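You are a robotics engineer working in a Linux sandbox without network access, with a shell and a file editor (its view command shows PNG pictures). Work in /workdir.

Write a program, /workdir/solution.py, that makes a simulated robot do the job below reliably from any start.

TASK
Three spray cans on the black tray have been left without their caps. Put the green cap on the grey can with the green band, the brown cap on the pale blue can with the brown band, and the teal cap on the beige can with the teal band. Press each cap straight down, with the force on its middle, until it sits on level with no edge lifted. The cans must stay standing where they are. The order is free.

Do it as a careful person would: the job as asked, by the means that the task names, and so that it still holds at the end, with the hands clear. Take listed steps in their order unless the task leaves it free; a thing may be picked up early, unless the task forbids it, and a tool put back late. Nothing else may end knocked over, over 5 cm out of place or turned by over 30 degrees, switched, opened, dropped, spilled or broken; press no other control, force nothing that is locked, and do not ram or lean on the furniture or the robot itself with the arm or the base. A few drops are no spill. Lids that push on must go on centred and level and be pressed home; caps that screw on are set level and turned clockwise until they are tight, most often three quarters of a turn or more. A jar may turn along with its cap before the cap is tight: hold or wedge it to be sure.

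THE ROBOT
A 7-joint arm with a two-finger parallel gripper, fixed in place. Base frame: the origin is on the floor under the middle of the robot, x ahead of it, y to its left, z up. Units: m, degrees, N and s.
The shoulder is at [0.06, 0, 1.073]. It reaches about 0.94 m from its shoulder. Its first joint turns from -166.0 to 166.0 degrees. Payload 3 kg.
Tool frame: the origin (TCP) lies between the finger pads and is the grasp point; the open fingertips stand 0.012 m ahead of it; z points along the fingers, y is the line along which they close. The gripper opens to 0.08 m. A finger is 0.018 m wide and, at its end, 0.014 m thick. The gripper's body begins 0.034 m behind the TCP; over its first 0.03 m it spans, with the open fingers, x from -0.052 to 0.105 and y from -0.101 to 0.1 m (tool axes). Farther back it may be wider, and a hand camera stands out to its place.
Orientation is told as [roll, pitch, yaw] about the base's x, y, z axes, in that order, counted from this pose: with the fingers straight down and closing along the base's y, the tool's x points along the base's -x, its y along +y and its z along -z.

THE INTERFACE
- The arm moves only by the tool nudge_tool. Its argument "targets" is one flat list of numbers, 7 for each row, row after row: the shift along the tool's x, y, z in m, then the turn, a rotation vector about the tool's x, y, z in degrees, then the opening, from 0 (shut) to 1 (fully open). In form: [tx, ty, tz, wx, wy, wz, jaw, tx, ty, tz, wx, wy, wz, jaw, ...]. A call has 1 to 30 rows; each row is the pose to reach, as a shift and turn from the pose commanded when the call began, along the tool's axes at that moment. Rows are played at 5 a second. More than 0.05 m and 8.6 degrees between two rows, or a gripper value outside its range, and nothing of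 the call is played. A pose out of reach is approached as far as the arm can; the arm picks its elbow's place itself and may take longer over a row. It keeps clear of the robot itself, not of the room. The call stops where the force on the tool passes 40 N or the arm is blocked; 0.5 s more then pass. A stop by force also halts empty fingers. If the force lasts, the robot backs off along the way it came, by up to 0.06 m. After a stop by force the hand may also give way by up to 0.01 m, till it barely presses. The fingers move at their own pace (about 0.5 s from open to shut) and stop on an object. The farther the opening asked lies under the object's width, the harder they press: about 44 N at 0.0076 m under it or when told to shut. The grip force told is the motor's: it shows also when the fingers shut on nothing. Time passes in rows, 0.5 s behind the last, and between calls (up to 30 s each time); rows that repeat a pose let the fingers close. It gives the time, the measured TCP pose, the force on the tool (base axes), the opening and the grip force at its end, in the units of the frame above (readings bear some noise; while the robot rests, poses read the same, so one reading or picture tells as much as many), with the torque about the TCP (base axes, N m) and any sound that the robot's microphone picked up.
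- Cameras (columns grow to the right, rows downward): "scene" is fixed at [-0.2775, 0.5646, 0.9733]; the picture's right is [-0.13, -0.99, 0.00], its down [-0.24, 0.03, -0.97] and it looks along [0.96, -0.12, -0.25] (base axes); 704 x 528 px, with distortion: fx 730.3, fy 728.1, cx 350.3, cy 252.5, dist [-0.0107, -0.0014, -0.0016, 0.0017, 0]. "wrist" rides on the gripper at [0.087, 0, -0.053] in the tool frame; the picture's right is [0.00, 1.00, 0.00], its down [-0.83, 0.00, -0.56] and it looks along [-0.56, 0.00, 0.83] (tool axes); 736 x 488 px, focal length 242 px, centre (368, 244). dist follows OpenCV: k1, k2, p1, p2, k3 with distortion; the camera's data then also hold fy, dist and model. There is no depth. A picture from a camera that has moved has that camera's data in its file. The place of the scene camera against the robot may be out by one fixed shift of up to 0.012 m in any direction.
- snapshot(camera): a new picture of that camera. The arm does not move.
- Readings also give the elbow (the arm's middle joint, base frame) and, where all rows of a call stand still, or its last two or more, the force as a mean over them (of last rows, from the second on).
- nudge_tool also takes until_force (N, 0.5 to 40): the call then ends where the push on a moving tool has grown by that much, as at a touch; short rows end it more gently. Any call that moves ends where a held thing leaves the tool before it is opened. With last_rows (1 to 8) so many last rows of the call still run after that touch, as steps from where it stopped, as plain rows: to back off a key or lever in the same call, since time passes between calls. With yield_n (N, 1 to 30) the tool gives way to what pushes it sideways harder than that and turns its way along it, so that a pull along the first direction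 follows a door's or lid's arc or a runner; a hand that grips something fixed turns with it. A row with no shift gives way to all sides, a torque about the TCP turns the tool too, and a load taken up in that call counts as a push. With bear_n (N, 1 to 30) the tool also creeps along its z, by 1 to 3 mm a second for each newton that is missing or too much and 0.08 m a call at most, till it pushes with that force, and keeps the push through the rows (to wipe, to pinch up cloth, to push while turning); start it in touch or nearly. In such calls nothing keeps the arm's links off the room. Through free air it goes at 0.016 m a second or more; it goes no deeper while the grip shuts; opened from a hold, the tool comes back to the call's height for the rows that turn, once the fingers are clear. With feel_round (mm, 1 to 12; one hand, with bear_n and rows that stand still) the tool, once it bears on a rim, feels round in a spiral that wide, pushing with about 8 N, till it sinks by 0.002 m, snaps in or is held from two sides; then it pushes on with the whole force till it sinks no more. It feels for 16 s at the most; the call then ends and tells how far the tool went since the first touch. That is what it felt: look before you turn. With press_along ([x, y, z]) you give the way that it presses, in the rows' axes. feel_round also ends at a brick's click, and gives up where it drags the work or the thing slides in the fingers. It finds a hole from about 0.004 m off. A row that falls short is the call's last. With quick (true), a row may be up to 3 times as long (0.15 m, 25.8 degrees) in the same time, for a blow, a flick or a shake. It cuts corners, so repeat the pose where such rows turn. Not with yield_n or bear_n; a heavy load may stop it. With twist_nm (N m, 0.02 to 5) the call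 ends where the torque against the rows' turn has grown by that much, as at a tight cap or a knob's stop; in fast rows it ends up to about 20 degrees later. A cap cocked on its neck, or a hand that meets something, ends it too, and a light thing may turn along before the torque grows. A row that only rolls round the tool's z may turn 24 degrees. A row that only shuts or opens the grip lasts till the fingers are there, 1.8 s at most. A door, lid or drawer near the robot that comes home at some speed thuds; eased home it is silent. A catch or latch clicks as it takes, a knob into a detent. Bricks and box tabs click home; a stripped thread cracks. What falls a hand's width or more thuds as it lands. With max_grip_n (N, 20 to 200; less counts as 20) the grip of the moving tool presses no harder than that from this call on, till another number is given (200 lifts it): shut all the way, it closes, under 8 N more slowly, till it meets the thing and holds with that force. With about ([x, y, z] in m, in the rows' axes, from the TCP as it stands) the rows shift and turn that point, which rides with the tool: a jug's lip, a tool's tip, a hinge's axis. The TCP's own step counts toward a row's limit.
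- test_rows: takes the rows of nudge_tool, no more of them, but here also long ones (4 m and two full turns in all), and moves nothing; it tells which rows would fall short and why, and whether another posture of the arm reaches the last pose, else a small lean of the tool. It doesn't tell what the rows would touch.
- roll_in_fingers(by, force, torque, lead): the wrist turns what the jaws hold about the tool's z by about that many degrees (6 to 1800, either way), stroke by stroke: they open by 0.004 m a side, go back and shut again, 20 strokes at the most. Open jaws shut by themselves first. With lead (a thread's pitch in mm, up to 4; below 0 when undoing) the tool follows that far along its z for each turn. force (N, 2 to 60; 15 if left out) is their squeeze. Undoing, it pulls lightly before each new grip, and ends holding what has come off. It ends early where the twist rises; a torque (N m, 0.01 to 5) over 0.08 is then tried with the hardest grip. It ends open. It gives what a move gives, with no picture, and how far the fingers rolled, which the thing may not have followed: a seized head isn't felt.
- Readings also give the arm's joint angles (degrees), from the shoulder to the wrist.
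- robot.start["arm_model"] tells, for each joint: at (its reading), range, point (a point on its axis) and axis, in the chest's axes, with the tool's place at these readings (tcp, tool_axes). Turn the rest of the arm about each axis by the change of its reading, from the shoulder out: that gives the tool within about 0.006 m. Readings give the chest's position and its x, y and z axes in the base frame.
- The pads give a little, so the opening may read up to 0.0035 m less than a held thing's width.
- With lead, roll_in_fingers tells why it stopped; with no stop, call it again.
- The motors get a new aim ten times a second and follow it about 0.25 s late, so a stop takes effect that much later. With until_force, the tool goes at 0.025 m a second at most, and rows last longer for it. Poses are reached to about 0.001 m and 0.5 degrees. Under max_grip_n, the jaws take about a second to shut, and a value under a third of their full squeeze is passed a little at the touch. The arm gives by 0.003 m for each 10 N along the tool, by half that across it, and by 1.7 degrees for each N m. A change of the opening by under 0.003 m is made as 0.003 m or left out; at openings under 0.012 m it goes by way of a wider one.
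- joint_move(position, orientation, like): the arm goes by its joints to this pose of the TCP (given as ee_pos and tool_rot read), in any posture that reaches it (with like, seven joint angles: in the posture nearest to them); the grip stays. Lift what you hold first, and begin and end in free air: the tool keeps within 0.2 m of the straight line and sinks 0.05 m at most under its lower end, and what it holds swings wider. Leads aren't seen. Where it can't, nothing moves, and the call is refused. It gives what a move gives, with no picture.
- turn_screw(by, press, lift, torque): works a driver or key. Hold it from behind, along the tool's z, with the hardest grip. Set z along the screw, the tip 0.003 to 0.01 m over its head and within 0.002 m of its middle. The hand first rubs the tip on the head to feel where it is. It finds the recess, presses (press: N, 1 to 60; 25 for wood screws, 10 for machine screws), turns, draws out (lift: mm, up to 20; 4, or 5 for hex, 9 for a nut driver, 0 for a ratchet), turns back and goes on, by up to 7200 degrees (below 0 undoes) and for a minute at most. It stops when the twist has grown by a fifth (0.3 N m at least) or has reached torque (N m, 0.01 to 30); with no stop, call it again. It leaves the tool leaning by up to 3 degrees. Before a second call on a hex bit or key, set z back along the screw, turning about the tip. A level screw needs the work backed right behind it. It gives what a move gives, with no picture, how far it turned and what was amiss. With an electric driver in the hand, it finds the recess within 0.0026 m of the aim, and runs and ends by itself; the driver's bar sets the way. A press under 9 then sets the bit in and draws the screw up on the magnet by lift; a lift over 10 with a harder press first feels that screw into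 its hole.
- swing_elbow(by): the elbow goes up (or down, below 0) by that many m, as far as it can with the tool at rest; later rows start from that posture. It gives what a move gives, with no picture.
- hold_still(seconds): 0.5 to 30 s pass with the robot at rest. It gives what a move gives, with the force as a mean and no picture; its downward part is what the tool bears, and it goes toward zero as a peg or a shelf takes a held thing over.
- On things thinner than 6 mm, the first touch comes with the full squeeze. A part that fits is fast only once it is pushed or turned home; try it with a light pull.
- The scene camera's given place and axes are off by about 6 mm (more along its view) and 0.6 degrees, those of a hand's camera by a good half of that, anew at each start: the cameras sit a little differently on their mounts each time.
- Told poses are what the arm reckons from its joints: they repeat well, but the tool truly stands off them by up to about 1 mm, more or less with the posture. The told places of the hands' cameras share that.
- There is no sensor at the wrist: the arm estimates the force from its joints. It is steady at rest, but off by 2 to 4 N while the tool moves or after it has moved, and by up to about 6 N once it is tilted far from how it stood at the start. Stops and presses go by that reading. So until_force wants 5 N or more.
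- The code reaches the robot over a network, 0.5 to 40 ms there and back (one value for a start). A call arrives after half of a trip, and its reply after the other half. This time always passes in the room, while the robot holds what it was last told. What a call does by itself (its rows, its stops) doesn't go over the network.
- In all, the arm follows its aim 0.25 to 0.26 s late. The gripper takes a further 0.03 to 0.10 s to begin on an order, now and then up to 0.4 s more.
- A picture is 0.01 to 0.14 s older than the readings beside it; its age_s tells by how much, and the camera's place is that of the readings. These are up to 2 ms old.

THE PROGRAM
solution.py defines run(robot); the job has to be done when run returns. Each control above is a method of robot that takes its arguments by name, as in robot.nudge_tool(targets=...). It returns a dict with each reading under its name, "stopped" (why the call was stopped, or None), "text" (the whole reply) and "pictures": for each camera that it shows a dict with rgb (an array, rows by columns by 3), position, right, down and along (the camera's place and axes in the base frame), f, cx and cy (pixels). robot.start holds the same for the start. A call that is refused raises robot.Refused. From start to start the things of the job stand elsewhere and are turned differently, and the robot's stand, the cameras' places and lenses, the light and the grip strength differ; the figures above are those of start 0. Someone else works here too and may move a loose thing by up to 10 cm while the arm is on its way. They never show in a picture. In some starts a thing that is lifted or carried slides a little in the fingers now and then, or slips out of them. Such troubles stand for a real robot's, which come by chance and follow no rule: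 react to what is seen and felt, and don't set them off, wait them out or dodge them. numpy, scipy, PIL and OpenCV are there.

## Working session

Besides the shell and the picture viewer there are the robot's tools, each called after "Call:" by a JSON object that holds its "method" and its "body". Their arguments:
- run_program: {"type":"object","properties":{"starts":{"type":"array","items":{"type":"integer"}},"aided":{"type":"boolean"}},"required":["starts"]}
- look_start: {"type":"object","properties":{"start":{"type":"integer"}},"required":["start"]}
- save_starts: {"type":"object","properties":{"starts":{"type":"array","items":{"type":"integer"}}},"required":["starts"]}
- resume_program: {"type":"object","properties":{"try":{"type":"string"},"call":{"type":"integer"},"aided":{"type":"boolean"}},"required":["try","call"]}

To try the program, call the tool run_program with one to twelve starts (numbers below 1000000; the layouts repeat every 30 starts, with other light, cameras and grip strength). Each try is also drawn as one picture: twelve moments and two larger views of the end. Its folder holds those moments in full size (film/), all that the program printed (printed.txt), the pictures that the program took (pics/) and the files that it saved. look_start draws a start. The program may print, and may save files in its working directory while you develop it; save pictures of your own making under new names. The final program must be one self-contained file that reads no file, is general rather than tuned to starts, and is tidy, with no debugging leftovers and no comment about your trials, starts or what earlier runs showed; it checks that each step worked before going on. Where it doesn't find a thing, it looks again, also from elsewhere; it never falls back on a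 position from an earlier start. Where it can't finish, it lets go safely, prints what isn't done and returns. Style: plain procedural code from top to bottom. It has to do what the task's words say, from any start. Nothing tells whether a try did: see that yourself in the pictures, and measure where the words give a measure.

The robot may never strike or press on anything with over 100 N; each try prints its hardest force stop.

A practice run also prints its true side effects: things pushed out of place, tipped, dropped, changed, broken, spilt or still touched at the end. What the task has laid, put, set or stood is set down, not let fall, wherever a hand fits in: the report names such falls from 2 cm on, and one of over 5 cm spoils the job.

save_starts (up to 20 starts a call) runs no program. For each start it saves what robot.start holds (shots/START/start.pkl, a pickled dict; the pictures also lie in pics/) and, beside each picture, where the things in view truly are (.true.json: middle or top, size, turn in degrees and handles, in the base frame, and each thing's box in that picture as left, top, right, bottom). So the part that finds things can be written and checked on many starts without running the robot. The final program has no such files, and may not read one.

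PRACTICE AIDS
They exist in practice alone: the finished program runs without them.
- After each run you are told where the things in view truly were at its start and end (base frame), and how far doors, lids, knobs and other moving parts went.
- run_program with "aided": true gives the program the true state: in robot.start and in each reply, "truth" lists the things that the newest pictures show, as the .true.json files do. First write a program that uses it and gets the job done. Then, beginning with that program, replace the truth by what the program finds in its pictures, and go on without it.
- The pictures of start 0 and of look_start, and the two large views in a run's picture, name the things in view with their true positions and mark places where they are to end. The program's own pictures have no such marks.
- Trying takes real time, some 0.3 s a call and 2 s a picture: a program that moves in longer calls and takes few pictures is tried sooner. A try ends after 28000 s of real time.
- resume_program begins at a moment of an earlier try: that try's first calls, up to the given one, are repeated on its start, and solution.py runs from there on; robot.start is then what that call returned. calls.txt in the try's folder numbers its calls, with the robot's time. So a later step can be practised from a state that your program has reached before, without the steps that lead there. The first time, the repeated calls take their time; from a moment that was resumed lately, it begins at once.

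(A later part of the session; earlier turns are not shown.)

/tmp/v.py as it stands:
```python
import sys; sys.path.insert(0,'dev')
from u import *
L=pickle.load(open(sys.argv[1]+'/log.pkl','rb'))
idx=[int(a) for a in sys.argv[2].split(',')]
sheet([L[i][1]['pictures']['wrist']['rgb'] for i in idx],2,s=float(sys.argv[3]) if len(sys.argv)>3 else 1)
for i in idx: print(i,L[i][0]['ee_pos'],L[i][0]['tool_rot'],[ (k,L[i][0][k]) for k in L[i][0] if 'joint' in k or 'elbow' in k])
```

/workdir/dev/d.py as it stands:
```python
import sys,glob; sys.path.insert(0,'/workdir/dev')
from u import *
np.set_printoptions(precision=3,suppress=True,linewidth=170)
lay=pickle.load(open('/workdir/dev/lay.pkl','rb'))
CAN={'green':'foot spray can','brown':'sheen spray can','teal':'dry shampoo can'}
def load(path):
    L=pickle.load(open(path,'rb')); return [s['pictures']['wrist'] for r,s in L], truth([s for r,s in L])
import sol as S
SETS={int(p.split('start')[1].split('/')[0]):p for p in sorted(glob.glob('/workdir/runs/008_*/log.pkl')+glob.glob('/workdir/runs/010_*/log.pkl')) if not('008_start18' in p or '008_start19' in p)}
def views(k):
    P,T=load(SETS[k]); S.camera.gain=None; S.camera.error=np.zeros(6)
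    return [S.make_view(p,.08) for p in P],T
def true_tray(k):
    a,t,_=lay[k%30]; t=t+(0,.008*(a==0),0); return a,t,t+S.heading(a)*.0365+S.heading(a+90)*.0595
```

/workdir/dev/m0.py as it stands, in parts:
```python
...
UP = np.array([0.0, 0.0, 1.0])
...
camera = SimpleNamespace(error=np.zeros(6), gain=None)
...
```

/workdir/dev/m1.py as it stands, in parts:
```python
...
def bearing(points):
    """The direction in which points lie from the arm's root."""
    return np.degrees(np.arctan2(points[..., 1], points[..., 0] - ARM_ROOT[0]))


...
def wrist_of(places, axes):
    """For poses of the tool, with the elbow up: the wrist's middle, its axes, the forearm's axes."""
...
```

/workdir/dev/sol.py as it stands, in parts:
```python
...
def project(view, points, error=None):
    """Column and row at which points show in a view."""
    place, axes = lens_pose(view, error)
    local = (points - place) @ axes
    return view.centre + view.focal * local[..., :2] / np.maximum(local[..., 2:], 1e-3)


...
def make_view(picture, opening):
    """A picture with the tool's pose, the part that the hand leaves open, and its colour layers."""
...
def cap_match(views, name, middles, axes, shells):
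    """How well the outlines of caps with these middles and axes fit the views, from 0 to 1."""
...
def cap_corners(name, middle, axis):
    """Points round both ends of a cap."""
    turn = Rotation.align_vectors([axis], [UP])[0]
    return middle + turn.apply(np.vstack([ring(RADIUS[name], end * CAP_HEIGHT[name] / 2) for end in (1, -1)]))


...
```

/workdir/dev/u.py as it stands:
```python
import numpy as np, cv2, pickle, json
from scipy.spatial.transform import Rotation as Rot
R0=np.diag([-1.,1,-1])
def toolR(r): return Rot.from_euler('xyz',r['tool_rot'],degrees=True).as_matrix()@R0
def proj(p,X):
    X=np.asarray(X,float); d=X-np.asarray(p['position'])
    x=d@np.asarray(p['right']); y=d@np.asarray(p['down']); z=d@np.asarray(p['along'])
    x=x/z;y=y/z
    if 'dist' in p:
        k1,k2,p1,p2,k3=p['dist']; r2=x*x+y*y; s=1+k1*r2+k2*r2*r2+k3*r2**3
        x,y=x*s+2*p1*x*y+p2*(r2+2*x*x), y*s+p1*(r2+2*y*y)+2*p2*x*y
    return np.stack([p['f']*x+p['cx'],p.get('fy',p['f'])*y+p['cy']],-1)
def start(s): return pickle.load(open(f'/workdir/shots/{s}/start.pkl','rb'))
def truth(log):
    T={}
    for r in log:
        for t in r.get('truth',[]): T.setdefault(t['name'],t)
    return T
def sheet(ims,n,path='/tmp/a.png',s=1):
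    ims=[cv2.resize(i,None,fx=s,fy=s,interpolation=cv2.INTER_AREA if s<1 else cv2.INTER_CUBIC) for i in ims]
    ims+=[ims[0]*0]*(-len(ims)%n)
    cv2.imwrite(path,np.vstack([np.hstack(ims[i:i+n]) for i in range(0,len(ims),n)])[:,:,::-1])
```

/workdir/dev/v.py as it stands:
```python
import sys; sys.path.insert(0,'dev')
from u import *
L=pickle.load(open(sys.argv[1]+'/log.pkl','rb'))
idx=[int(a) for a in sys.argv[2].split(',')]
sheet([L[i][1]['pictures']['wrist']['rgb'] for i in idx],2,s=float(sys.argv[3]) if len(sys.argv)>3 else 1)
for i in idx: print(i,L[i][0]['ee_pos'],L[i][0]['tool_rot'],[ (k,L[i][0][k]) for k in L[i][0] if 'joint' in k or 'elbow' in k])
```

```bash
cd /workdir/dev; cat > k.py <<'E'
from d import *
am=start(2)['arm_model']
def fk(q):
    P=np.array(am['point'])+[0,0,1.073]; A=np.array(am['axis']); tcp=np.array(am['tcp'])+[0,0,1.073]; R=np.array(am['tool_axes']).T
    for j in range(7):
        r=Rot.from_rotvec(A[j]*(q[j]-am['at'][j]),degrees=True); o=P[j].copy()
        P[j+1:]=r.apply(P[j+1:]-o)+o if j<6 else P[j+1:]; 
        if j<6: A[j+1:]=r.apply(A[j+1:])
        tcp=r.apply(tcp-o)+o; R=r.as_matrix()@R
    return P,A,tcp,R
if __name__=='__main__':
  for run in sys.argv[1:]:
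    L=pickle.load(open(f'/workdir/runs/{run}/log.pkl','rb'))
    for i,(r,s) in enumerate(L):
        q=r['joint angles']; P,A,tcp,R=fk(q)
        W,wa,fa=S.wrist_of(tcp[None],R[None])
        ang=lambda a,b:np.degrees(np.arccos(np.clip(a@b,-1,1)))
        across=R[:,0]@wa[0]; e=S.bearing(tcp)-r['tool_rot'][2]; lj=e+(np.degrees(np.arctan2(-across[1],-across[0]))-e+180)%360-180
        if tcp[2]<.83 or i<12: print(i,np.round(q),'err',(tcp-r['ee_pos']).round(3),'W',((W[0]-P[5])*1000).round(),'hinge %.0f fore %.0f j7 %.0f'%(ang(wa[0][:,1],A[5]),ang(fa[0][:,0],A[4]),lj), 'rot',r['tool_rot'])
E
python k.py 011_start32 011_start38 | cut -c1-200
```

```text
0 [ 52. -12.  -2. 136.  -0.  61.   0.] err [ 0. -0. -0.] W [-0.  0.  0.] hinge 0 fore 0 j7 -0 rot [0.0, 5.0, 49.8]
1 [ 32. -12. -17. 136.  -4.  61.   3.] err [ 0. -0.  0.] W [-1.  5.  0.] hinge 3 fore 3 j7 0 rot [0.0, 5.1, 15.3]
2 [ 56.  21.   4. 100.  16.  71.  52.] err [-0. -0.  0.] W [-1.  1.  0.] hinge 1 fore 1 j7 -51 rot [-0.2, 19.7, 0.5]
3 [ 43.  18.  12. 106. -25.  64. -64.] err [ 0. -0.  0.] W [-3.  1. -1.] hinge 2 fore 2 j7 66 rot [0.4, 19.8, 130.5]
4 [  25.   22.   33.  113.  -21.   24. -170.] err [-0. -0.  0.] W [-23.  12.  -0.] hinge 17 fore 7 j7 187 rot [0.2, 25.4, -119.5]
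5 [  38.   46.   24.   97.  -31.   23. -170.] err [-0.001  0.     0.   ] W [-36.  16.   1.] hinge 26 fore 10 j7 196 rot [-0.1, 20.0, -110.7]
6 [  32.   51.   23.   88.  -29.   27. -172.] err [-0.001  0.001 -0.   ] W [-27.  17.   1.] hinge 21 fore 9 j7 193 rot [-0.2, 19.9, -120.7]
7 [  36.   46.   10.   94.  -29.   16. -152.] err [-0.    -0.    -0.001] W [-16.   9.  -3.] hinge 12 fore 4 j7 164 rot [-0.1, 25.3, -140.8]
8 [ 56.  39.  -6.  99. -17.  39. -95.] err [0. 0. 0.] W [ 5. -2.  1.] hinge 3 fore 2 j7 -268 rot [0.2, 14.9, 159.2]
9 [ 64.  39. -11.  96.  -1.  51. -48.] err [0. 0. 0.] W [ 7. -4.  1.] hinge 5 fore 4 j7 43 rot [-0.4, 10.2, 104.1]
10 [ 73.  33. -15. 108.  12.  46.  -9.] err [0. 0. 0.] W [ 9. -7.  0.] hinge 7 fore 5 j7 1 rot [0.2, 5.0, 59.5]
11 [ 73.  48. -19.  83.  32.  61.  52.] err [ 0.    -0.     0.001] W [ 8. -8. -2.] hinge 8 fore 8 j7 -59 rot [-0.2, 14.9, -10.9]
13 [ 43.  62.  13.  81.  21.  16. -59.] err [-0.  0. -0.] W [-8. 21. 11.] hinge 16 fore 6 j7 75 rot [-0.4, -28.4, 86.0]
14 [ 43.  76.  14.  70.  20.  13. -60.] err [-0. -0. -0.] W [-9. 25. 13.] hinge 19 fore 7 j7 79 rot [-0.4, -28.4, 85.6]
26 [ 46.  62.   9.  80.  39.  18. -76.] err [0. 0. 0.] W [-2. 13.  8.] hinge 10 fore 5 j7 86 rot [-0.9, -31.1, 90.0]
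27 [ 46.  76.  11.  68.  37.  16. -78.] err [ 0. -0. -0.] W [-2. 17. 10.] hinge 13 fore 6 j7 90 rot [-0.8, -31.0, 90.4]
0 [ 37. -12.  13. 136.   3.  62.  -2.] err [ 0.  0. -0.] W [ 3. -2.  0.] hinge 2 fore 2 j7 0 rot [0.1, 5.1, 50.1]
1 [ 18. -12.  -4. 136.  -0.  61.   0.] err [0.    0.001 0.   ] W [-0.  1.  0.] hinge 0 fore 1 j7 1 rot [0.4, 5.0, 15.2]
2 [17. 23. -4. 96. 19. 72. 51.] err [ 0. -0. -0.] W [ 0. -1. -0.] hinge 1 fore 1 j7 -52 rot [-0.3, 19.7, -44.8]
3 [  7.  22.   2. 100. -22.  65. -66.] err [-0.     0.001 -0.   ] W [-0.  1. -0.] hinge 0 fore 0 j7 67 rot [-0.2, 19.9, 85.7]
4 [ -14.   24.   27.  109.  -18.   25. -172.] err [-0. -0.  0.] W [-6. 22. -0.] hinge 15 fore 6 j7 187 rot [0.0, 25.2, -164.3]
5 [  -6.   42.   23.  101.  -27.   22. -172.] err [-0. -0.  0.] W [-13.  33.   1.] hinge 24 fore 9 j7 196 rot [0.2, 19.8, -154.9]
6 [ -10.   47.   20.   91.  -23.   26. -174.] err [-0.001  0.001 -0.001] W [-6. 27.  1.] hinge 18 fore 8 j7 192 rot [-0.2, 19.7, -165.3]
7 [  -7.   42.    8.   98.  -25.   15. -155.] err [-0. -0.  0.] W [-4. 14. -2.] hinge 10 fore 3 j7 -195 rot [0.0, 25.2, 175.0]
8 [ 15.  36. -10. 103. -13.  38. -98.] err [-0.  0.  0.] W [ 3. -7.  2.] hinge 5 fore 4 j7 -268 rot [0.0, 14.8, 115.0]
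9 [ 24.  37. -15.  99.   2.  52. -50.] err [0.    0.001 0.001] W [  3. -10.   1.] hinge 7 fore 6 j7 43 rot [0.0, 10.0, 59.9]
10 [ 32.  31. -19. 110.  13.  46.  -9.] err [0.    0.    0.001] W [  2. -13.   0.] hinge 9 fore 6 j7 0 rot [-0.1, 4.8, 15.1]
11 [ 32.  45. -22.  86.  34.  61.  50.] err [-0.     0.001  0.   ] W [ -0. -13.  -3.] hinge 9 fore 9 j7 -59 rot [-0.1, 14.9, -55.3]
13 [  3.  59.   8.  84.  27.  18. -61.] err [0.    0.    0.001] W [ 4. 11.  5.] hinge 9 fore 4 j7 70 rot [0.0, -25.0, 42.6]
14 [  2.  72.   9.  74.  26.  16. -63.] err [-0. -0. -0.] W [ 7. 16.  7.] hinge 12 fore 5 j7 75 rot [0.0, -25.0, 42.6]
17 [  9.  40.  15. 108.  23.  19. -71.] err [ 0. -0.  0.] W [ 2. 19.  8.] hinge 14 fore 6 j7 84 rot [-0.5, -22.9, 69.5]
18 [ 29.  41.  -5.  96.   5.  43. -48.] err [-0.    -0.001 -0.   ] W [ 2. -4.  0.] hinge 3 fore 2 j7 45 rot [0.0, -0.2, 69.1]
21 [16. 54. -6. 88.  8. 39. 13.] err [-0.    -0.001 -0.   ] W [ 1. -7. -0.] hinge 4 fore 3 j7 -17 rot [0.1, 0.9, -6.6]
22 [15. 66. -5. 81.  9. 34. 13.] err [-0.  0. -0.] W [ 1. -7.  0.] hinge 5 fore 3 j7 -18 rot [-0.1, 0.5, -7.1]
25 [ 9. 54.  0. 77. 28. 76. 35.] err [-0. -0. -0.] W [0. 0. 0.] hinge 0 fore 0 j7 -35 rot [1.6, 36.3, -39.1]
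26 [ 6. 50.  3. 84. 36. 69. 30.] err [ 0. -0.  0.] W [1. 1. 1.] hinge 1 fore 1 j7 -29 rot [10.7, 38.4, -38.9]
27 [ 8. 50.  1. 82. 32. 72. 33.] err [ 0. -0.  0.] W [0. 1. 0.] hinge 0 fore 0 j7 -33 rot [6.4, 36.8, -38.9]
28 [ 7. 50.  1. 83. 36. 71. 31.] err [ 0.    -0.001 -0.   ] W [0. 0. 0.] hinge 0 fore 0 j7 -31 rot [9.6, 38.4, -39.3]
29 [ 30.  39. -12. 105.  12.  37.  54.] err [ 0.    -0.001  0.   ] W [  3. -12.   0.] hinge 8 fore 5 j7 -62 rot [0.0, -0.3, -43.6]
41 [  3.  63.  -2.  70.  19.  42. -75.] err [-0.    -0.001 -0.   ] W [-0. -2. -0.] hinge 1 fore 1 j7 74 rot [-0.1, -11.9, 63.9]
42 [  2.  77.  -1.  58.  18.  41. -75.] err [ 0. -0.  0.] W [-0. -1. -0.] hinge 1 fore 1 j7 74 rot [-0.1, -11.5, 63.8]
54 [  2.  61.   0.  77.  15.  33. -79.] err [-0.     0.    -0.001] W [0. 0. 0.] hinge 0 fore 0 j7 79 rot [-6.6, -11.3, 70.0]
55 [  1.  74.   1.  66.  14.  30. -79.] err [ 0. -0.  0.] W [0. 1. 0.] hinge 1 fore 0 j7 80 rot [-6.6, -11.3, 70.0]
67 [  7.  63.  -8.  71.  26.  42. -81.] err [ 0.    -0.001  0.   ] W [-1. -7. -1.] hinge 5 fore 4 j7 76 rot [-1.3, -11.6, 66.3]
68 [  5.  77.  -6.  60.  25.  40. -81.] err [0. 0. 0.] W [-1. -5. -1.] hinge 4 fore 3 j7 77 rot [-1.4, -11.6, 66.3]
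80 [ 10.  64. -12.  71.  32.  43. -84.] err [-0.     0.001 -0.   ] W [ -3. -10.  -2.] hinge 7 fore 5 j7 77 rot [-1.2, -12.8, 65.5]
81 [  7.  77. -10.  59.  32.  41. -84.] err [-0.001 -0.     0.   ] W [-2. -8. -2.] hinge 5 fore 4 j7 78 rot [-1.2, -12.8, 66.0]
93 [  9.  64. -12.  70.  34.  45. -87.] err [ 0.001 -0.     0.001] W [-3. -9. -2.] hinge 6 fore 5 j7 81 rot [-0.2, -14.1, 67.6]
94 [  8.  78. -11.  58.  36.  43. -87.] err [ 0.001 -0.     0.001] W [-2. -8. -2.] hinge 6 fore 5 j7 82 rot [-0.3, -14.1, 67.6]
```

```bash
cd /workdir; cut -c1-170 runs/011_start38/trace.txt | sed -n 30,175p | grep -v '^  look'; cat runs/011_start38/printed.txt
```

```text
  best_place 0.79
  best_place 0.79
  best_place 0.88
  best_place 0.72
  best_place 0.88
  fit_outlines [0.51 0.74 0.88 0.85 0.77 0.74 0.87] [-0.9,-0.1,0.0]
  survey floor 0.5673 cam [-0.3,-0.8,-1.7,-1.9,5.3,5.3] caps {'green': '[810.3,119.5]', 'brown': '[819.1,34.8]', 'teal': '[735.4,129.8]'} cans {'green': '[677.5,283.0]', 
pick green  r13 [43, -25, 0]
  play 19 [808.8,119.6,853.4] F[-1.2,-0.7,0.1] w0.0801  
  play 3 [809.0,118.6,852.7] F[-0.8,-1.4,-0.3] w0.0619  
  play 4 [808.2,118.2,741.3] F[-0.2,-1.6,0.7] w0.0619  
  play 3 [808.1,117.2,651.4] F[0.2,-0.9,0.6] w0.0619  
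  fit_cap green d[-0.4,0.3,-0.0] tilt0.0 q0.72
  play 8 [808.3,117.4,611.7] F[0.6,-0.8,1.3] w0.0619  
  play 3 [807.8,117.6,611.7] F[0.8,-1.6,1.8] w0.0514  
  play 9 [806.7,118.3,851.6] F[-0.7,-0.9,-1.0] w0.0514  
set_on_can green
  fit_cap green d[-1.8,0.2,3.1] tilt1.0 q0.66
  play 6 [675.5,276.7,853.0] F[-2.2,-1.4,0.1] w0.0514  
  fit_cap green d[-0.8,-0.0,2.0] tilt3.4 q0.66
  fit_outlines [0.91] [-0.3,-0.3,0.0]
  play 3 [675.2,278.0,814.0] F[-0.1,-0.9,0.0] w0.0514  
  fit_cap green d[1.3,-0.3,-1.7] tilt2.2 q0.65
  play 1 [675.2,277.8,814.2] F[0.0,-0.9,0.0] w0.0514  
  play 12 [675.1,277.9,767.3] F[-0.8,-0.6,0.2] w0.0514  
  play 3 [675.1,277.7,767.3] F[-1.3,-0.3,0.4] w0.0616  
  play 3 [675.4,277.7,811.5] F[-0.3,-0.2,-1.1] w0.0616  
press green
  play 4 [677.9,282.4,826.2] F[0.5,-0.8,-0.8] w0.0616  
  fit_cap green d[-0.8,0.4,1.9] tilt2.5 q0.86
  play 3 [677.3,282.8,825.7] F[0.4,-2.2,-1.8] w0.0000  
  play 2 [676.3,283.0,796.6] F[0.5,-0.2,-1.2] w0.0000  
  play 11 [676.7,283.1,785.1] F[0.5,-1.1,0.8] w0.0000 stopped in row 10: the force on the tool changed by as much as was ask 
  play 1 [676.9,282.7,785.0] F[-0.6,-1.3,3.4] w0.0000  
  play 1 [676.8,283.1,784.9] F[0.1,-1.8,5.1] w0.0000  
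  play 1 [676.6,283.0,784.8] F[0.1,-1.2,6.6] w0.0000  
  play 1 [677.2,283.3,784.8] F[-0.8,-1.7,10.7] w0.0000  
  play 1 [677.2,283.4,784.6] F[-1.0,-1.8,12.5] w0.0000  
  play 1 [677.2,283.7,783.8] F[-0.3,-1.7,11.9] w0.0000  ['heard: snap']
  play 1 [676.9,283.7,783.7] F[-0.7,-2.1,15.6] w0.0000  
  play 1 [677.6,283.4,783.7] F[-1.4,-1.5,19.9] w0.0000  
  play 6 [675.1,282.3,802.4] F[0.7,-1.5,-0.2] w0.0000  
  play 2 [675.2,281.8,837.6] F[0.6,-1.0,-1.1] w0.0000  
  play 3 [675.4,281.9,837.8] F[0.7,-1.0,-0.5] w0.0801  
  fit_cap green d[-0.8,-1.4,2.5] tilt3.1 q0.86
pick teal  r18 [-7, 1, 0]
  play 1 [675.1,282.1,852.4] F[0.6,-0.4,-0.6] w0.0801  
  play 11 [735.8,130.4,851.3] F[0.4,-1.6,0.3] w0.0801  
  play 3 [735.9,130.1,851.6] F[-0.5,-1.6,0.2] w0.0563  
  play 4 [736.4,130.2,732.8] F[0.5,-0.4,-1.7] w0.0563  
  play 3 [735.5,129.2,640.9] F[-0.2,-1.3,-0.1] w0.0563  
  fit_cap teal d[-0.2,0.3,0.0] tilt0.0 q0.83
  play 8 [735.1,129.8,603.5] F[0.2,-1.2,-0.1] w0.0563  
  play 3 [735.3,129.9,603.2] F[0.5,-1.7,-0.2] w0.0473  
  play 9 [734.9,129.5,851.7] F[1.0,0.0,-1.4] w0.0473  
set_on_can teal
  fit_cap teal d[5.1,-0.1,2.3] tilt24.7 q0.54
  play 8 [683.2,193.7,852.8] F[1.4,-0.7,-1.1] w0.0473  
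  fit_cap teal d[-5.0,0.6,11.2] tilt10.9 q0.75
  fit_outlines [0.] [0.0,0.0,0.0]
  play 4 [685.7,190.2,797.0] F[0.3,-0.4,-1.3] w0.0473  
  fit_cap teal d[-1.7,-2.7,2.4] tilt7.8 q0.73
  play 2 [684.4,186.7,798.2] F[0.3,-0.4,0.9] w0.0473  
  fit_cap teal d[-3.2,1.5,7.5] tilt4.0 q0.76
  play 1 [685.5,187.0,807.7] F[-0.9,0.0,-0.5] w0.0473  
  fit_cap teal d[0.6,-1.2,-1.7] tilt3.5 q0.77
  play 1 [685.8,186.2,805.1] F[-0.5,-0.2,-0.1] w0.0473  
  fit_cap teal d[-4.0,0.5,5.1] tilt1.1 q0.74
  play 1 [684.5,183.7,805.0] F[0.0,0.2,-0.2] w0.0473  
  play 11 [684.7,183.6,765.1] F[-0.8,-0.3,-0.4] w0.0473  
  play 3 [684.7,183.6,765.1] F[-0.8,-0.3,-0.3] w0.0563  
  play 3 [684.6,183.7,809.3] F[0.3,-0.2,-0.5] w0.0563  
press teal
  play 2 [684.0,183.8,852.5] F[0.1,0.5,-0.4] w0.0563  
  play 8 [674.7,200.6,852.7] F[0.9,-1.3,-1.3] w0.0563  
  play 4 [673.8,200.3,805.2] F[1.2,-1.7,-0.7] w0.0563  
  fit_cap teal d[4.6,-8.0,-1.9] tilt4.3 q0.66
  play 3 [673.7,200.3,805.4] F[1.2,-1.7,-0.7] w0.0000  
  play 2 [675.1,195.8,777.5] F[0.7,-2.0,-0.6] w0.0000  
  play 11 [675.6,195.8,766.8] F[0.4,-0.7,-1.1] w0.0000 stopped in row 9: the force on the tool changed by as much as was aske 
  play 1 [676.1,196.2,766.4] F[0.6,-0.4,1.0] w0.0000  
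  play 1 [675.9,196.2,766.1] F[0.7,0.1,3.0] w0.0000  
  play 1 [675.9,196.2,765.9] F[0.4,0.1,4.9] w0.0000  
  play 1 [676.2,196.2,765.7] F[-0.3,0.0,6.7] w0.0000  
  play 1 [676.1,196.1,765.6] F[0.5,0.5,10.6] w0.0000  
  play 1 [676.8,195.9,765.5] F[0.5,0.1,12.7] w0.0000  
  play 1 [677.0,195.9,765.5] F[0.4,0.2,14.6] w0.0000  
  play 1 [676.8,196.1,765.4] F[0.2,-0.3,17.9] w0.0000  
  play 1 [676.6,195.9,765.3] F[0.4,0.5,19.8] w0.0000  
  play 1 [676.6,196.0,765.2] F[0.4,-0.3,23.3] w0.0000  
  play 1 [676.4,196.1,765.2] F[0.4,-0.3,25.2] w0.0000  
  play 1 [676.6,195.9,765.1] F[0.5,0.1,28.8] w0.0000  
  play 1 [676.7,195.9,765.0] F[1.1,-0.8,31.2] w0.0000  
  play 1 [676.6,196.0,765.0] F[1.1,-0.9,32.5] w0.0000  
  play 1 [677.0,196.1,764.9] F[0.9,-1.3,35.8] w0.0000  
  play 1 [676.7,195.9,764.9] F[1.5,-0.7,37.3] w0.0000  
  play 6 [670.3,195.2,772.4] F[1.0,-0.9,-0.8] w0.0000  
  play 2 [670.1,194.9,807.4] F[-0.8,-1.3,-0.7] w0.0000  
  play 3 [670.1,195.0,807.5] F[-0.9,-1.3,-0.8] w0.0798  
back_off 
  play 3 [670.4,195.0,851.9] F[1.7,-0.9,-0.6] w0.0798  
  play 1 [670.5,194.9,852.3] F[1.3,-1.1,-0.4] w0.0798  
  play 1 [670.5,194.9,852.2] F[1.2,-1.2,-0.3] w0.0798  
  play 3 [670.5,194.9,852.2] F[1.2,-1.0,-0.4] w0.0798  
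  play 5 [679.3,207.0,1003.1] F[0.0,-1.1,-0.8] w0.0798  
  play 18 [711.0,44.2,1001.5] F[1.2,-0.4,-1.3] w0.0798  
  play 16 [771.3,146.3,1002.6] F[0.1,-2.9,0.8] w0.0798  
  play 5 [748.0,204.2,852.2] F[-0.1,-2.9,-0.5] w0.0798  
  play 4 [804.1,106.1,852.7] F[0.3,-1.6,-1.1] w0.0798  
  play 4 [798.0,16.7,851.5] F[-0.2,-1.3,0.3] w0.0798  
  play 10 [725.7,43.8,852.6] F[0.1,-1.7,-1.8] w0.0798  
  play 8 [692.9,97.6,853.0] F[1.2,-1.9,0.0] w0.0798  
  play 7 [643.8,152.3,851.9] F[1.7,-0.8,0.9] w0.0798  
  play 11 [715.1,205.1,852.5] F[0.5,1.1,-0.1] w0.0798  
  best_place 0.46
  best_place 0.75
  best_place 0.90
  best_place 0.52
Looking again: the teal cap did not snap home
Looking again: the brown cap does not stand where it was expected
Looking again: the brown cap does not stand where it was expected
Looking again: the brown cap does not stand where it was expected
Looking again: the brown cap does not stand where it was expected
Looking again: the brown cap does not stand where it was expected
Not done: the brown cap is not pressed onto its can.
Not done: the teal cap is not pressed onto its can.
```

```bash
cd /workdir; python dev/v.py runs/011_start38 22,23,25,28,29,42 0.8 | cut -c1-100
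```

```text
22 [0.7355, 0.1292, 0.6409] [-0.1, 0.5, -7.1] [('joint angles', [15.4, 66.4, -5.2, 80.6, 8.7, 33.9, 
23 [0.7349, 0.1295, 0.8517] [-0.1, 0.5, -7.2] [('joint angles', [16.9, 40.0, -7.0, 93.6, 6.3, 47.4, 
25 [0.6857, 0.1902, 0.797] [1.6, 36.3, -39.1] [('joint angles', [9.4, 53.7, 0.0, 77.1, 28.4, 75.8, 3
28 [0.6858, 0.1862, 0.8051] [9.6, 38.4, -39.3] [('joint angles', [7.2, 50.3, 0.7, 83.4, 35.8, 71.2, 
29 [0.6738, 0.2003, 0.8052] [0.0, -0.3, -43.6] [('joint angles', [29.5, 39.1, -12.0, 104.6, 12.0, 37
42 [0.8198, 0.0355, 0.6501] [-0.1, -11.5, 63.8] [('joint angles', [2.1, 77.2, -1.3, 58.0, 17.7, 40.6
```

View /tmp/a.png

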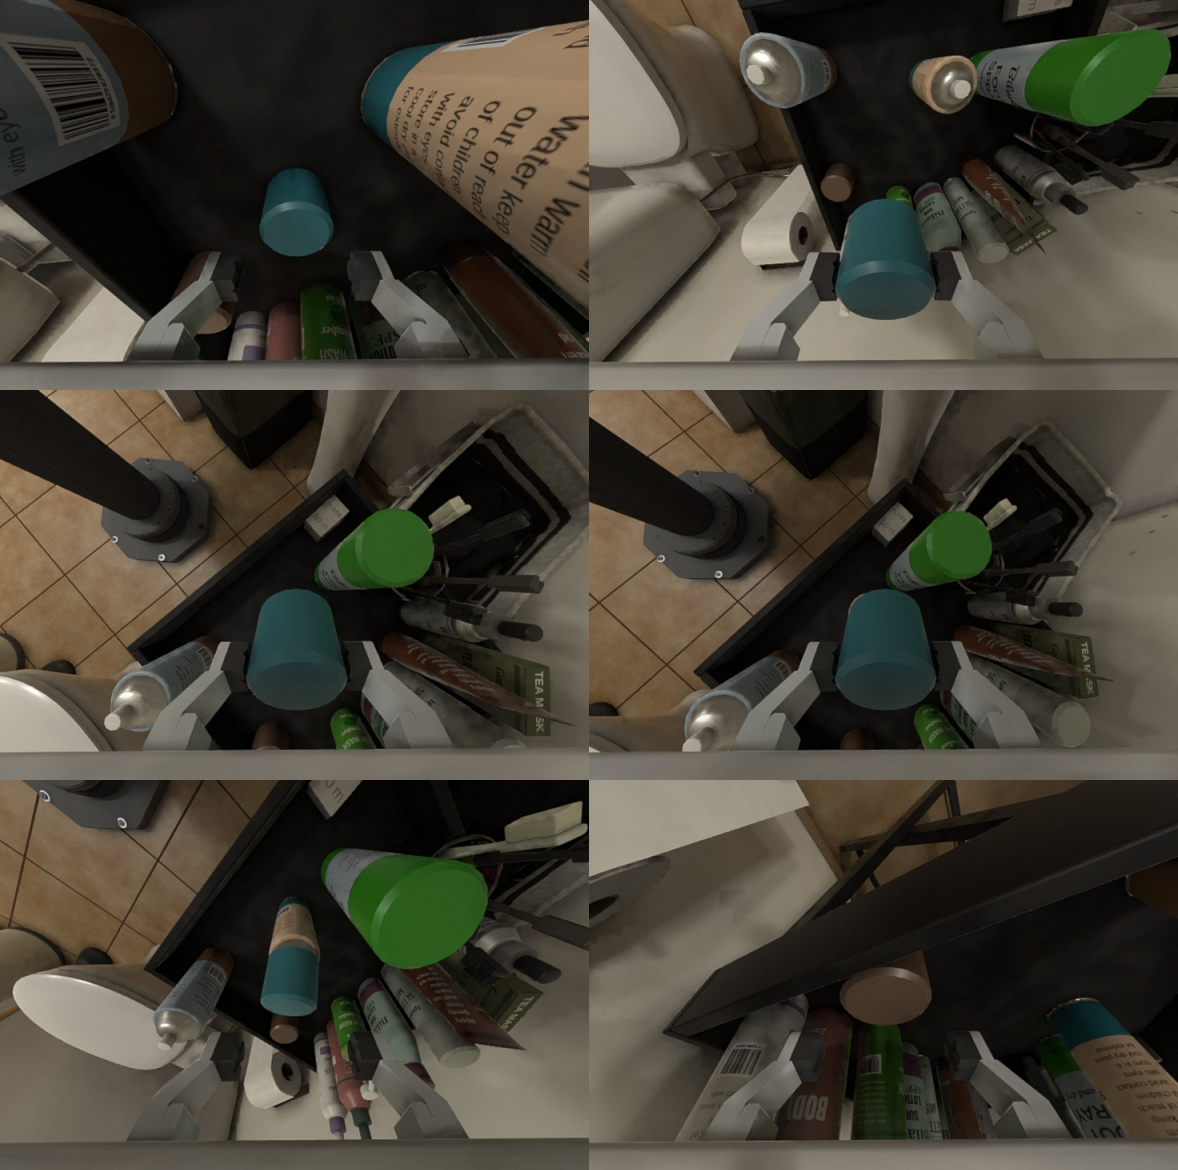

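```bash
cd /workdir/dev; cat > t7.py <<'E'
from d import *
L=pickle.load(open('/workdir/runs/011_start38/log.pkl','rb'))
def view(L,i):
    r,s=L[i]; return S.make_view(s['pictures']['wrist'],r['gripper_width'])
view(L,0); S.camera.error=np.array([-0.3,-0.8,-1.7,-1.9,5.3,5.3])/1000
ims=[]
for i,n in ((23,'teal'),(15,'green')):
    v=view(L,i); T={t['name']:t for t in L[i][1]['truth']}; t=T[CAN[n]+' cap']; print(t)
    mid=np.array(t['middle']); print('in tool',(mid-v.place)@v.axes)
    im=np.uint8(np.clip(v.rgb*1.5,0,255)); im=cv2.resize(im,None,fx=4,fy=4,interpolation=cv2.INTER_CUBIC)
    for p in S.project(v,S.cap_corners(n,mid,S.UP)): cv2.circle(im,tuple(np.int32((p+.5)*4)),2,(255,0,0),-1)
    print(S.cap_match([v],n,mid[None],S.UP[None],(.003,.0006)))
    ims+=[im[800:1750,1100:1900], cv2.resize(np.uint8(np.dstack([getattr(v,n),getattr(v,n)*v.open,v.open*.5])*255),None,fx=4,fy=4)[800:1750,1100:1900]]
sheet(ims,4,s=.5)
E
python t7.py
```

```text
{'name': 'dry shampoo can cap', 'centre': [0.735, 0.13, 0.838], 'size': [0.046, 0.046, 0.045], 'yaw': 0.0, 'tilt': 0, 'foot_top_z': [0.815, 0.86]}Traceback (most recent call last):
  File "/workdir/dev/t7.py", line 9, in <module>
    mid=np.array(t['middle']); print('in tool',(mid-v.place)@v.axes)
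                 ~^^^^^^^^^^
KeyError: 'middle'
```

View /tmp/a.png

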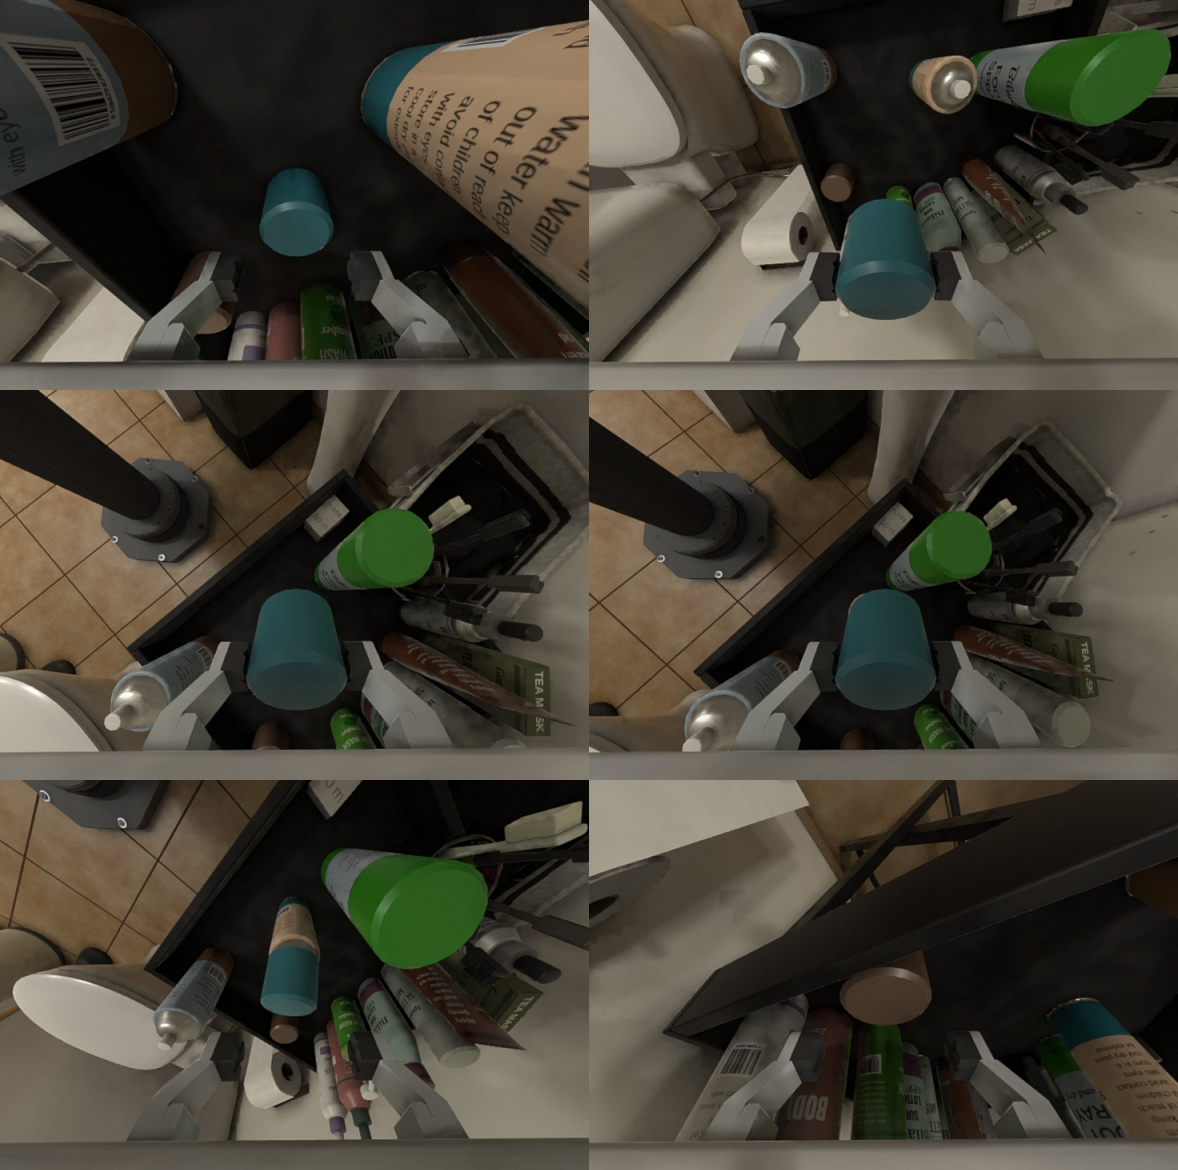

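```bash
cd /workdir/dev; sed -i "s/t\['middle'\]/t['centre']/" t7.py; python t7.py
```

```text
{'name': 'dry shampoo can cap', 'centre': [0.735, 0.13, 0.838], 'size': [0.046, 0.046, 0.045], 'yaw': 0.0, 'tilt': 0, 'foot_top_z': [0.815, 0.86]}
in tool [0.    0.    0.013]
[0.438]
{'name': 'foot spray can cap', 'centre': [0.809, 0.121, 0.832], 'size': [0.052, 0.052, 0.052], 'yaw': 0.0, 'tilt': 0, 'foot_top_z': [0.806, 0.858]}
in tool [0.005 0.    0.019]
[0.483]
```

View /tmp/a.png

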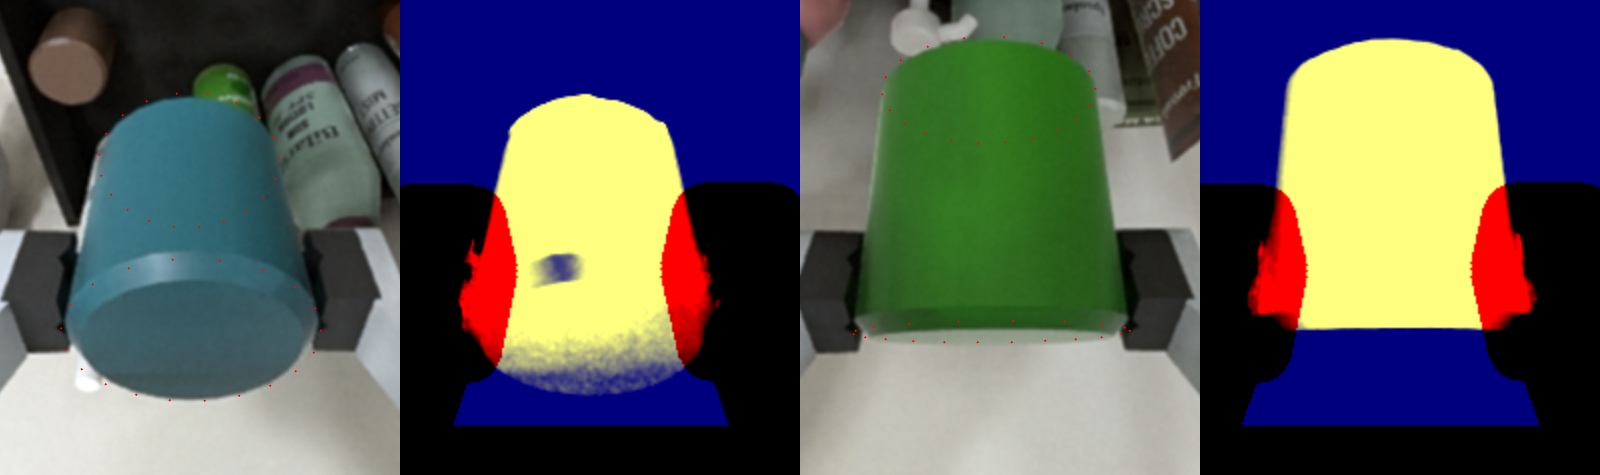

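```bash
cd /workdir/dev; cat > t8.py <<'E'
from d import *
L=pickle.load(open('/workdir/runs/011_start38/log.pkl','rb'))
for i in (18,19,23,25,28,29,30,35,38):
    for t in L[i][1]['truth']:
        if t['name'] in('dry shampoo can','dry shampoo can cap','dry shampoo can button') or (i<20 and t['name']=='foot spray can cap'): print(i,t)
ims=[]
for i in (29,35,37,38):
    p=L[i][1]['pictures']['wrist']; c=proj(p,[.676,.195,.71]).astype(int); im=np.pad(p['rgb'],((100,100),(100,100),(0,0)))
    ims.append(np.uint8(np.clip(im[c[1]+30:c[1]+170,c[0]+30:c[0]+170]*1.3,0,255)))
sheet(ims,4,s=2.7)
E
python t8.py
```

```text
18 {'name': 'dry shampoo can', 'centre': [0.673, 0.2, 0.643], 'size': [0.046, 0.046, 0.154], 'yaw': 138.0, 'tilt': 0, 'foot_top_z': [0.566, 0.72]}
18 {'name': 'foot spray can cap', 'centre': [0.676, 0.283, 0.746], 'size': [0.052, 0.052, 0.052], 'yaw': 26.0, 'tilt': 0, 'foot_top_z': [0.72, 0.772]}
18 {'name': 'dry shampoo can button', 'centre': [0.673, 0.2, 0.727], 'handles': [[0.673, 0.2, 0.734]], 'moves': 'slides', 'axis': [0.0, 0.0, -1.0], 'now': -0.0, 'shut_open': [0.0, 0.003]}
19 {'name': 'dry shampoo can', 'centre': [0.673, 0.2, 0.643], 'size': [0.046, 0.046, 0.154], 'yaw': 138.0, 'tilt': 0, 'foot_top_z': [0.566, 0.72]}
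19 {'name': 'foot spray can cap', 'centre': [0.677, 0.283, 0.745], 'size': [0.052, 0.052, 0.052], 'yaw': 26.0, 'tilt': 0, 'foot_top_z': [0.719, 0.771]}
19 {'name': 'dry shampoo can button', 'centre': [0.673, 0.2, 0.727], 'handles': [[0.673, 0.2, 0.734]], 'moves': 'slides', 'axis': [0.0, 0.0, -1.0], 'now': -0.0, 'shut_open': [0.0, 0.003]}
23 {'name': 'dry shampoo can', 'centre': [0.673, 0.2, 0.643], 'size': [0.046, 0.046, 0.154], 'yaw': 138.0, 'tilt': 0, 'foot_top_z': [0.566, 0.72]}
23 {'name': 'dry shampoo can cap', 'centre': [0.735, 0.13, 0.838], 'size': [0.046, 0.046, 0.045], 'yaw': 0.0, 'tilt': 0, 'foot_top_z': [0.815, 0.86]}
23 {'name': 'dry shampoo can button', 'centre': [0.673, 0.2, 0.727], 'handles': [[0.673, 0.2, 0.734]], 'moves': 'slides', 'axis': [0.0, 0.0, -1.0], 'now': -0.0, 'shut_open': [0.0, 0.003]}
25 {'name': 'dry shampoo can', 'centre': [0.673, 0.2, 0.643], 'size': [0.046, 0.046, 0.154], 'yaw': 138.0, 'tilt': 0, 'foot_top_z': [0.566, 0.72]}
25 {'name': 'dry shampoo can cap', 'centre': [0.68, 0.195, 0.785], 'size': [0.046, 0.046, 0.045], 'yaw': -31.0, 'tilt': 36, 'foot_top_z': [0.752, 0.819]}
25 {'name': 'dry shampoo can button', 'centre': [0.673, 0.2, 0.727], 'handles': [[0.673, 0.2, 0.734]], 'moves': 'slides', 'axis': [0.0, 0.0, -1.0], 'now': -0.0, 'shut_open': [0.0, 0.003]}
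28 {'name': 'dry shampoo can', 'centre': [0.673, 0.2, 0.643], 'size': [0.046, 0.046, 0.154], 'yaw': 138.0, 'tilt': 0, 'foot_top_z': [0.566, 0.72]}
28 {'name': 'dry shampoo can cap', 'centre': [0.681, 0.193, 0.794], 'size': [0.046, 0.046, 0.045], 'yaw': -31.0, 'tilt': 39, 'foot_top_z': [0.758, 0.83]}
28 {'name': 'dry shampoo can button', 'centre': [0.673, 0.2, 0.727], 'handles': [[0.673, 0.2, 0.734]], 'moves': 'slides', 'axis': [0.0, 0.0, -1.0], 'now': -0.0, 'shut_open': [0.0, 0.003]}
29 {'name': 'dry shampoo can', 'centre': [0.673, 0.2, 0.643], 'size': [0.046, 0.046, 0.154], 'yaw': 138.0, 'tilt': 0, 'foot_top_z': [0.566, 0.72]}
29 {'name': 'dry shampoo can cap', 'centre': [0.681, 0.188, 0.725], 'size': [0.046, 0.046, 0.045], 'yaw': -32.0, 'tilt': 27, 'foot_top_z': [0.691, 0.758]}
29 {'name': 'dry shampoo can button', 'centre': [0.673, 0.2, 0.727], 'handles': [[0.673, 0.2, 0.734]], 'moves': 'slides', 'axis': [0.0, 0.0, -1.0], 'now': -0.0, 'shut_open': [0.0, 0.003]}
30 {'name': 'dry shampoo can', 'centre': [0.673, 0.2, 0.643], 'size': [0.046, 0.046, 0.154], 'yaw': 138.0, 'tilt': 0, 'foot_top_z': [0.566, 0.72]}
30 {'name': 'dry shampoo can cap', 'centre': [0.68, 0.189, 0.725], 'size': [0.046, 0.046, 0.045], 'yaw': -33.0, 'tilt': 24, 'foot_top_z': [0.692, 0.757]}
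30 {'name': 'dry shampoo can button', 'centre': [0.673, 0.2, 0.727], 'handles': [[0.673, 0.2, 0.734]], 'moves': 'slides', 'axis': [0.0, 0.0, -1.0], 'now': -0.0, 'shut_open': [0.0, 0.003]}
35 {'name': 'dry shampoo can', 'centre': [0.673, 0.2, 0.643], 'size': [0.046, 0.046, 0.154], 'yaw': 138.0, 'tilt': 0, 'foot_top_z': [0.566, 0.72]}
35 {'name': 'dry shampoo can cap', 'centre': [0.68, 0.189, 0.725], 'size': [0.046, 0.046, 0.045], 'yaw': -33.0, 'tilt': 24, 'foot_top_z': [0.692, 0.757]}
35 {'name': 'dry shampoo can button', 'centre': [0.673, 0.2, 0.727], 'handles': [[0.673, 0.2, 0.734]], 'moves': 'slides', 'axis': [0.0, 0.0, -1.0], 'now': -0.0, 'shut_open': [0.0, 0.003]}
38 {'name': 'dry shampoo can', 'centre': [0.673, 0.2, 0.643], 'size': [0.046, 0.046, 0.154], 'yaw': 138.0, 'tilt': 0, 'foot_top_z': [0.566, 0.72]}
38 {'name': 'dry shampoo can cap', 'centre': [0.68, 0.189, 0.725], 'size': [0.046, 0.046, 0.045], 'yaw': -33.0, 'tilt': 24, 'foot_top_z': [0.692, 0.757]}
38 {'name': 'dry shampoo can button', 'centre': [0.673, 0.2, 0.727], 'handles': [[0.673, 0.2, 0.734]], 'moves': 'slides', 'axis': [0.0, 0.0, -1.0], 'now': -0.0, 'shut_open': [0.0, 0.003]}
```

View /tmp/a.png

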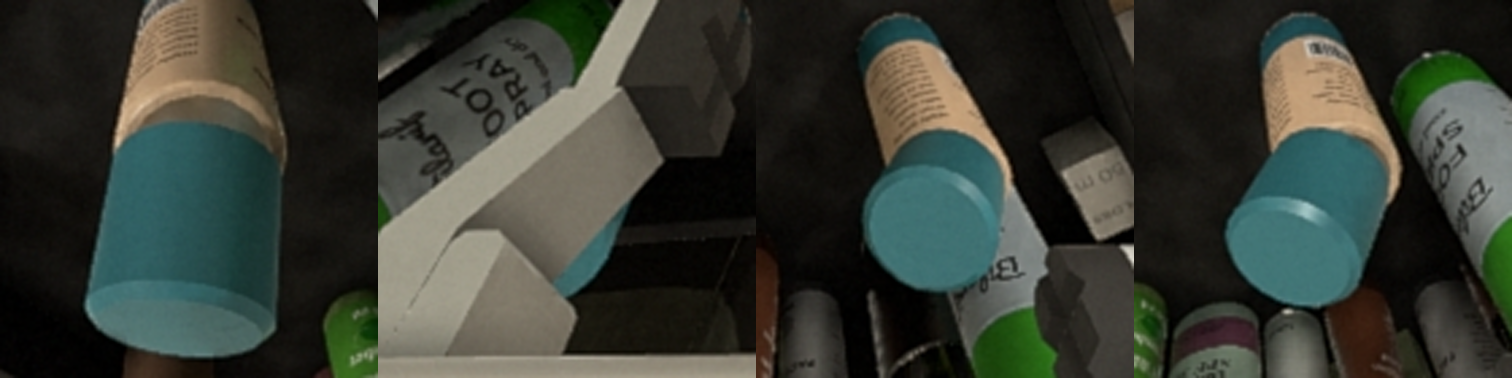

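```bash
cd /workdir; grep -l -i "left the tool" runs/*/printed.txt runs/*/calls.txt; for r in 003_start14 004_start29 005_start9 006_start9 007_start9 009_start2; do echo == $r; ls runs/$r | tr '\n' ' '; grep -i -n -B3 -A6 "left the tool" runs/$r/printed.txt | cut -c1-260 | head -30; done
```

```text
runs/007_start9/printed.txt
== 003_start14
calls.txt film film.png log.pkl pics printed.txt solution.py == 004_start29
calls.txt film film.png log.pkl pics printed.txt solution.py == 005_start9
calls.txt film film.png log.pkl pics printed.txt solution.py == 006_start9
calls.txt film film.png log.pkl pics printed.txt solution.py == 007_start9
calls.txt film film.png log.pkl pics printed.txt solution.py 30-drag [0.4506, 0.5396, 0.6247] [-0.1, 0.0, 174.8] F [-0.5, -1.4, 11.2] T [-0.01, 0.08, 0.15] w 0.0 17.2 None []
31-     dry shampoo can cap [0.424, 0.542, 0.593] 15 [0.563, 0.623] 46.0
32-     dry shampoo can cap [0.415, 0.54, 0.588] 0 [0.566, 0.611] 45.0
33:None [0.3897, 0.5189, 0.8094] [-0.2, -0.1, 135.1] F [-1.0, -0.5, -0.9] T [0.03, -0.08, 0.22] w 0.0 17.2 stopped in row 6: the held thing left the tool; the commanded pose is now the measured one ['heard: thud']
34-     dry shampoo can cap [0.397, 0.525, 0.588] 0 [0.566, 0.611] 6.0
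35-in hand [ 0.0073  0.0061 -0.    ]
36-seat 0.003 0
37-Traceback (most recent call last):
38-  File "<frozen runpy>", line 203, in _run_module_as_main
39-  File "<frozen runpy>", line 88, in _run_code
== 009_start2
calls.txt film film.png log.pkl pics printed.txt solution.py 
```

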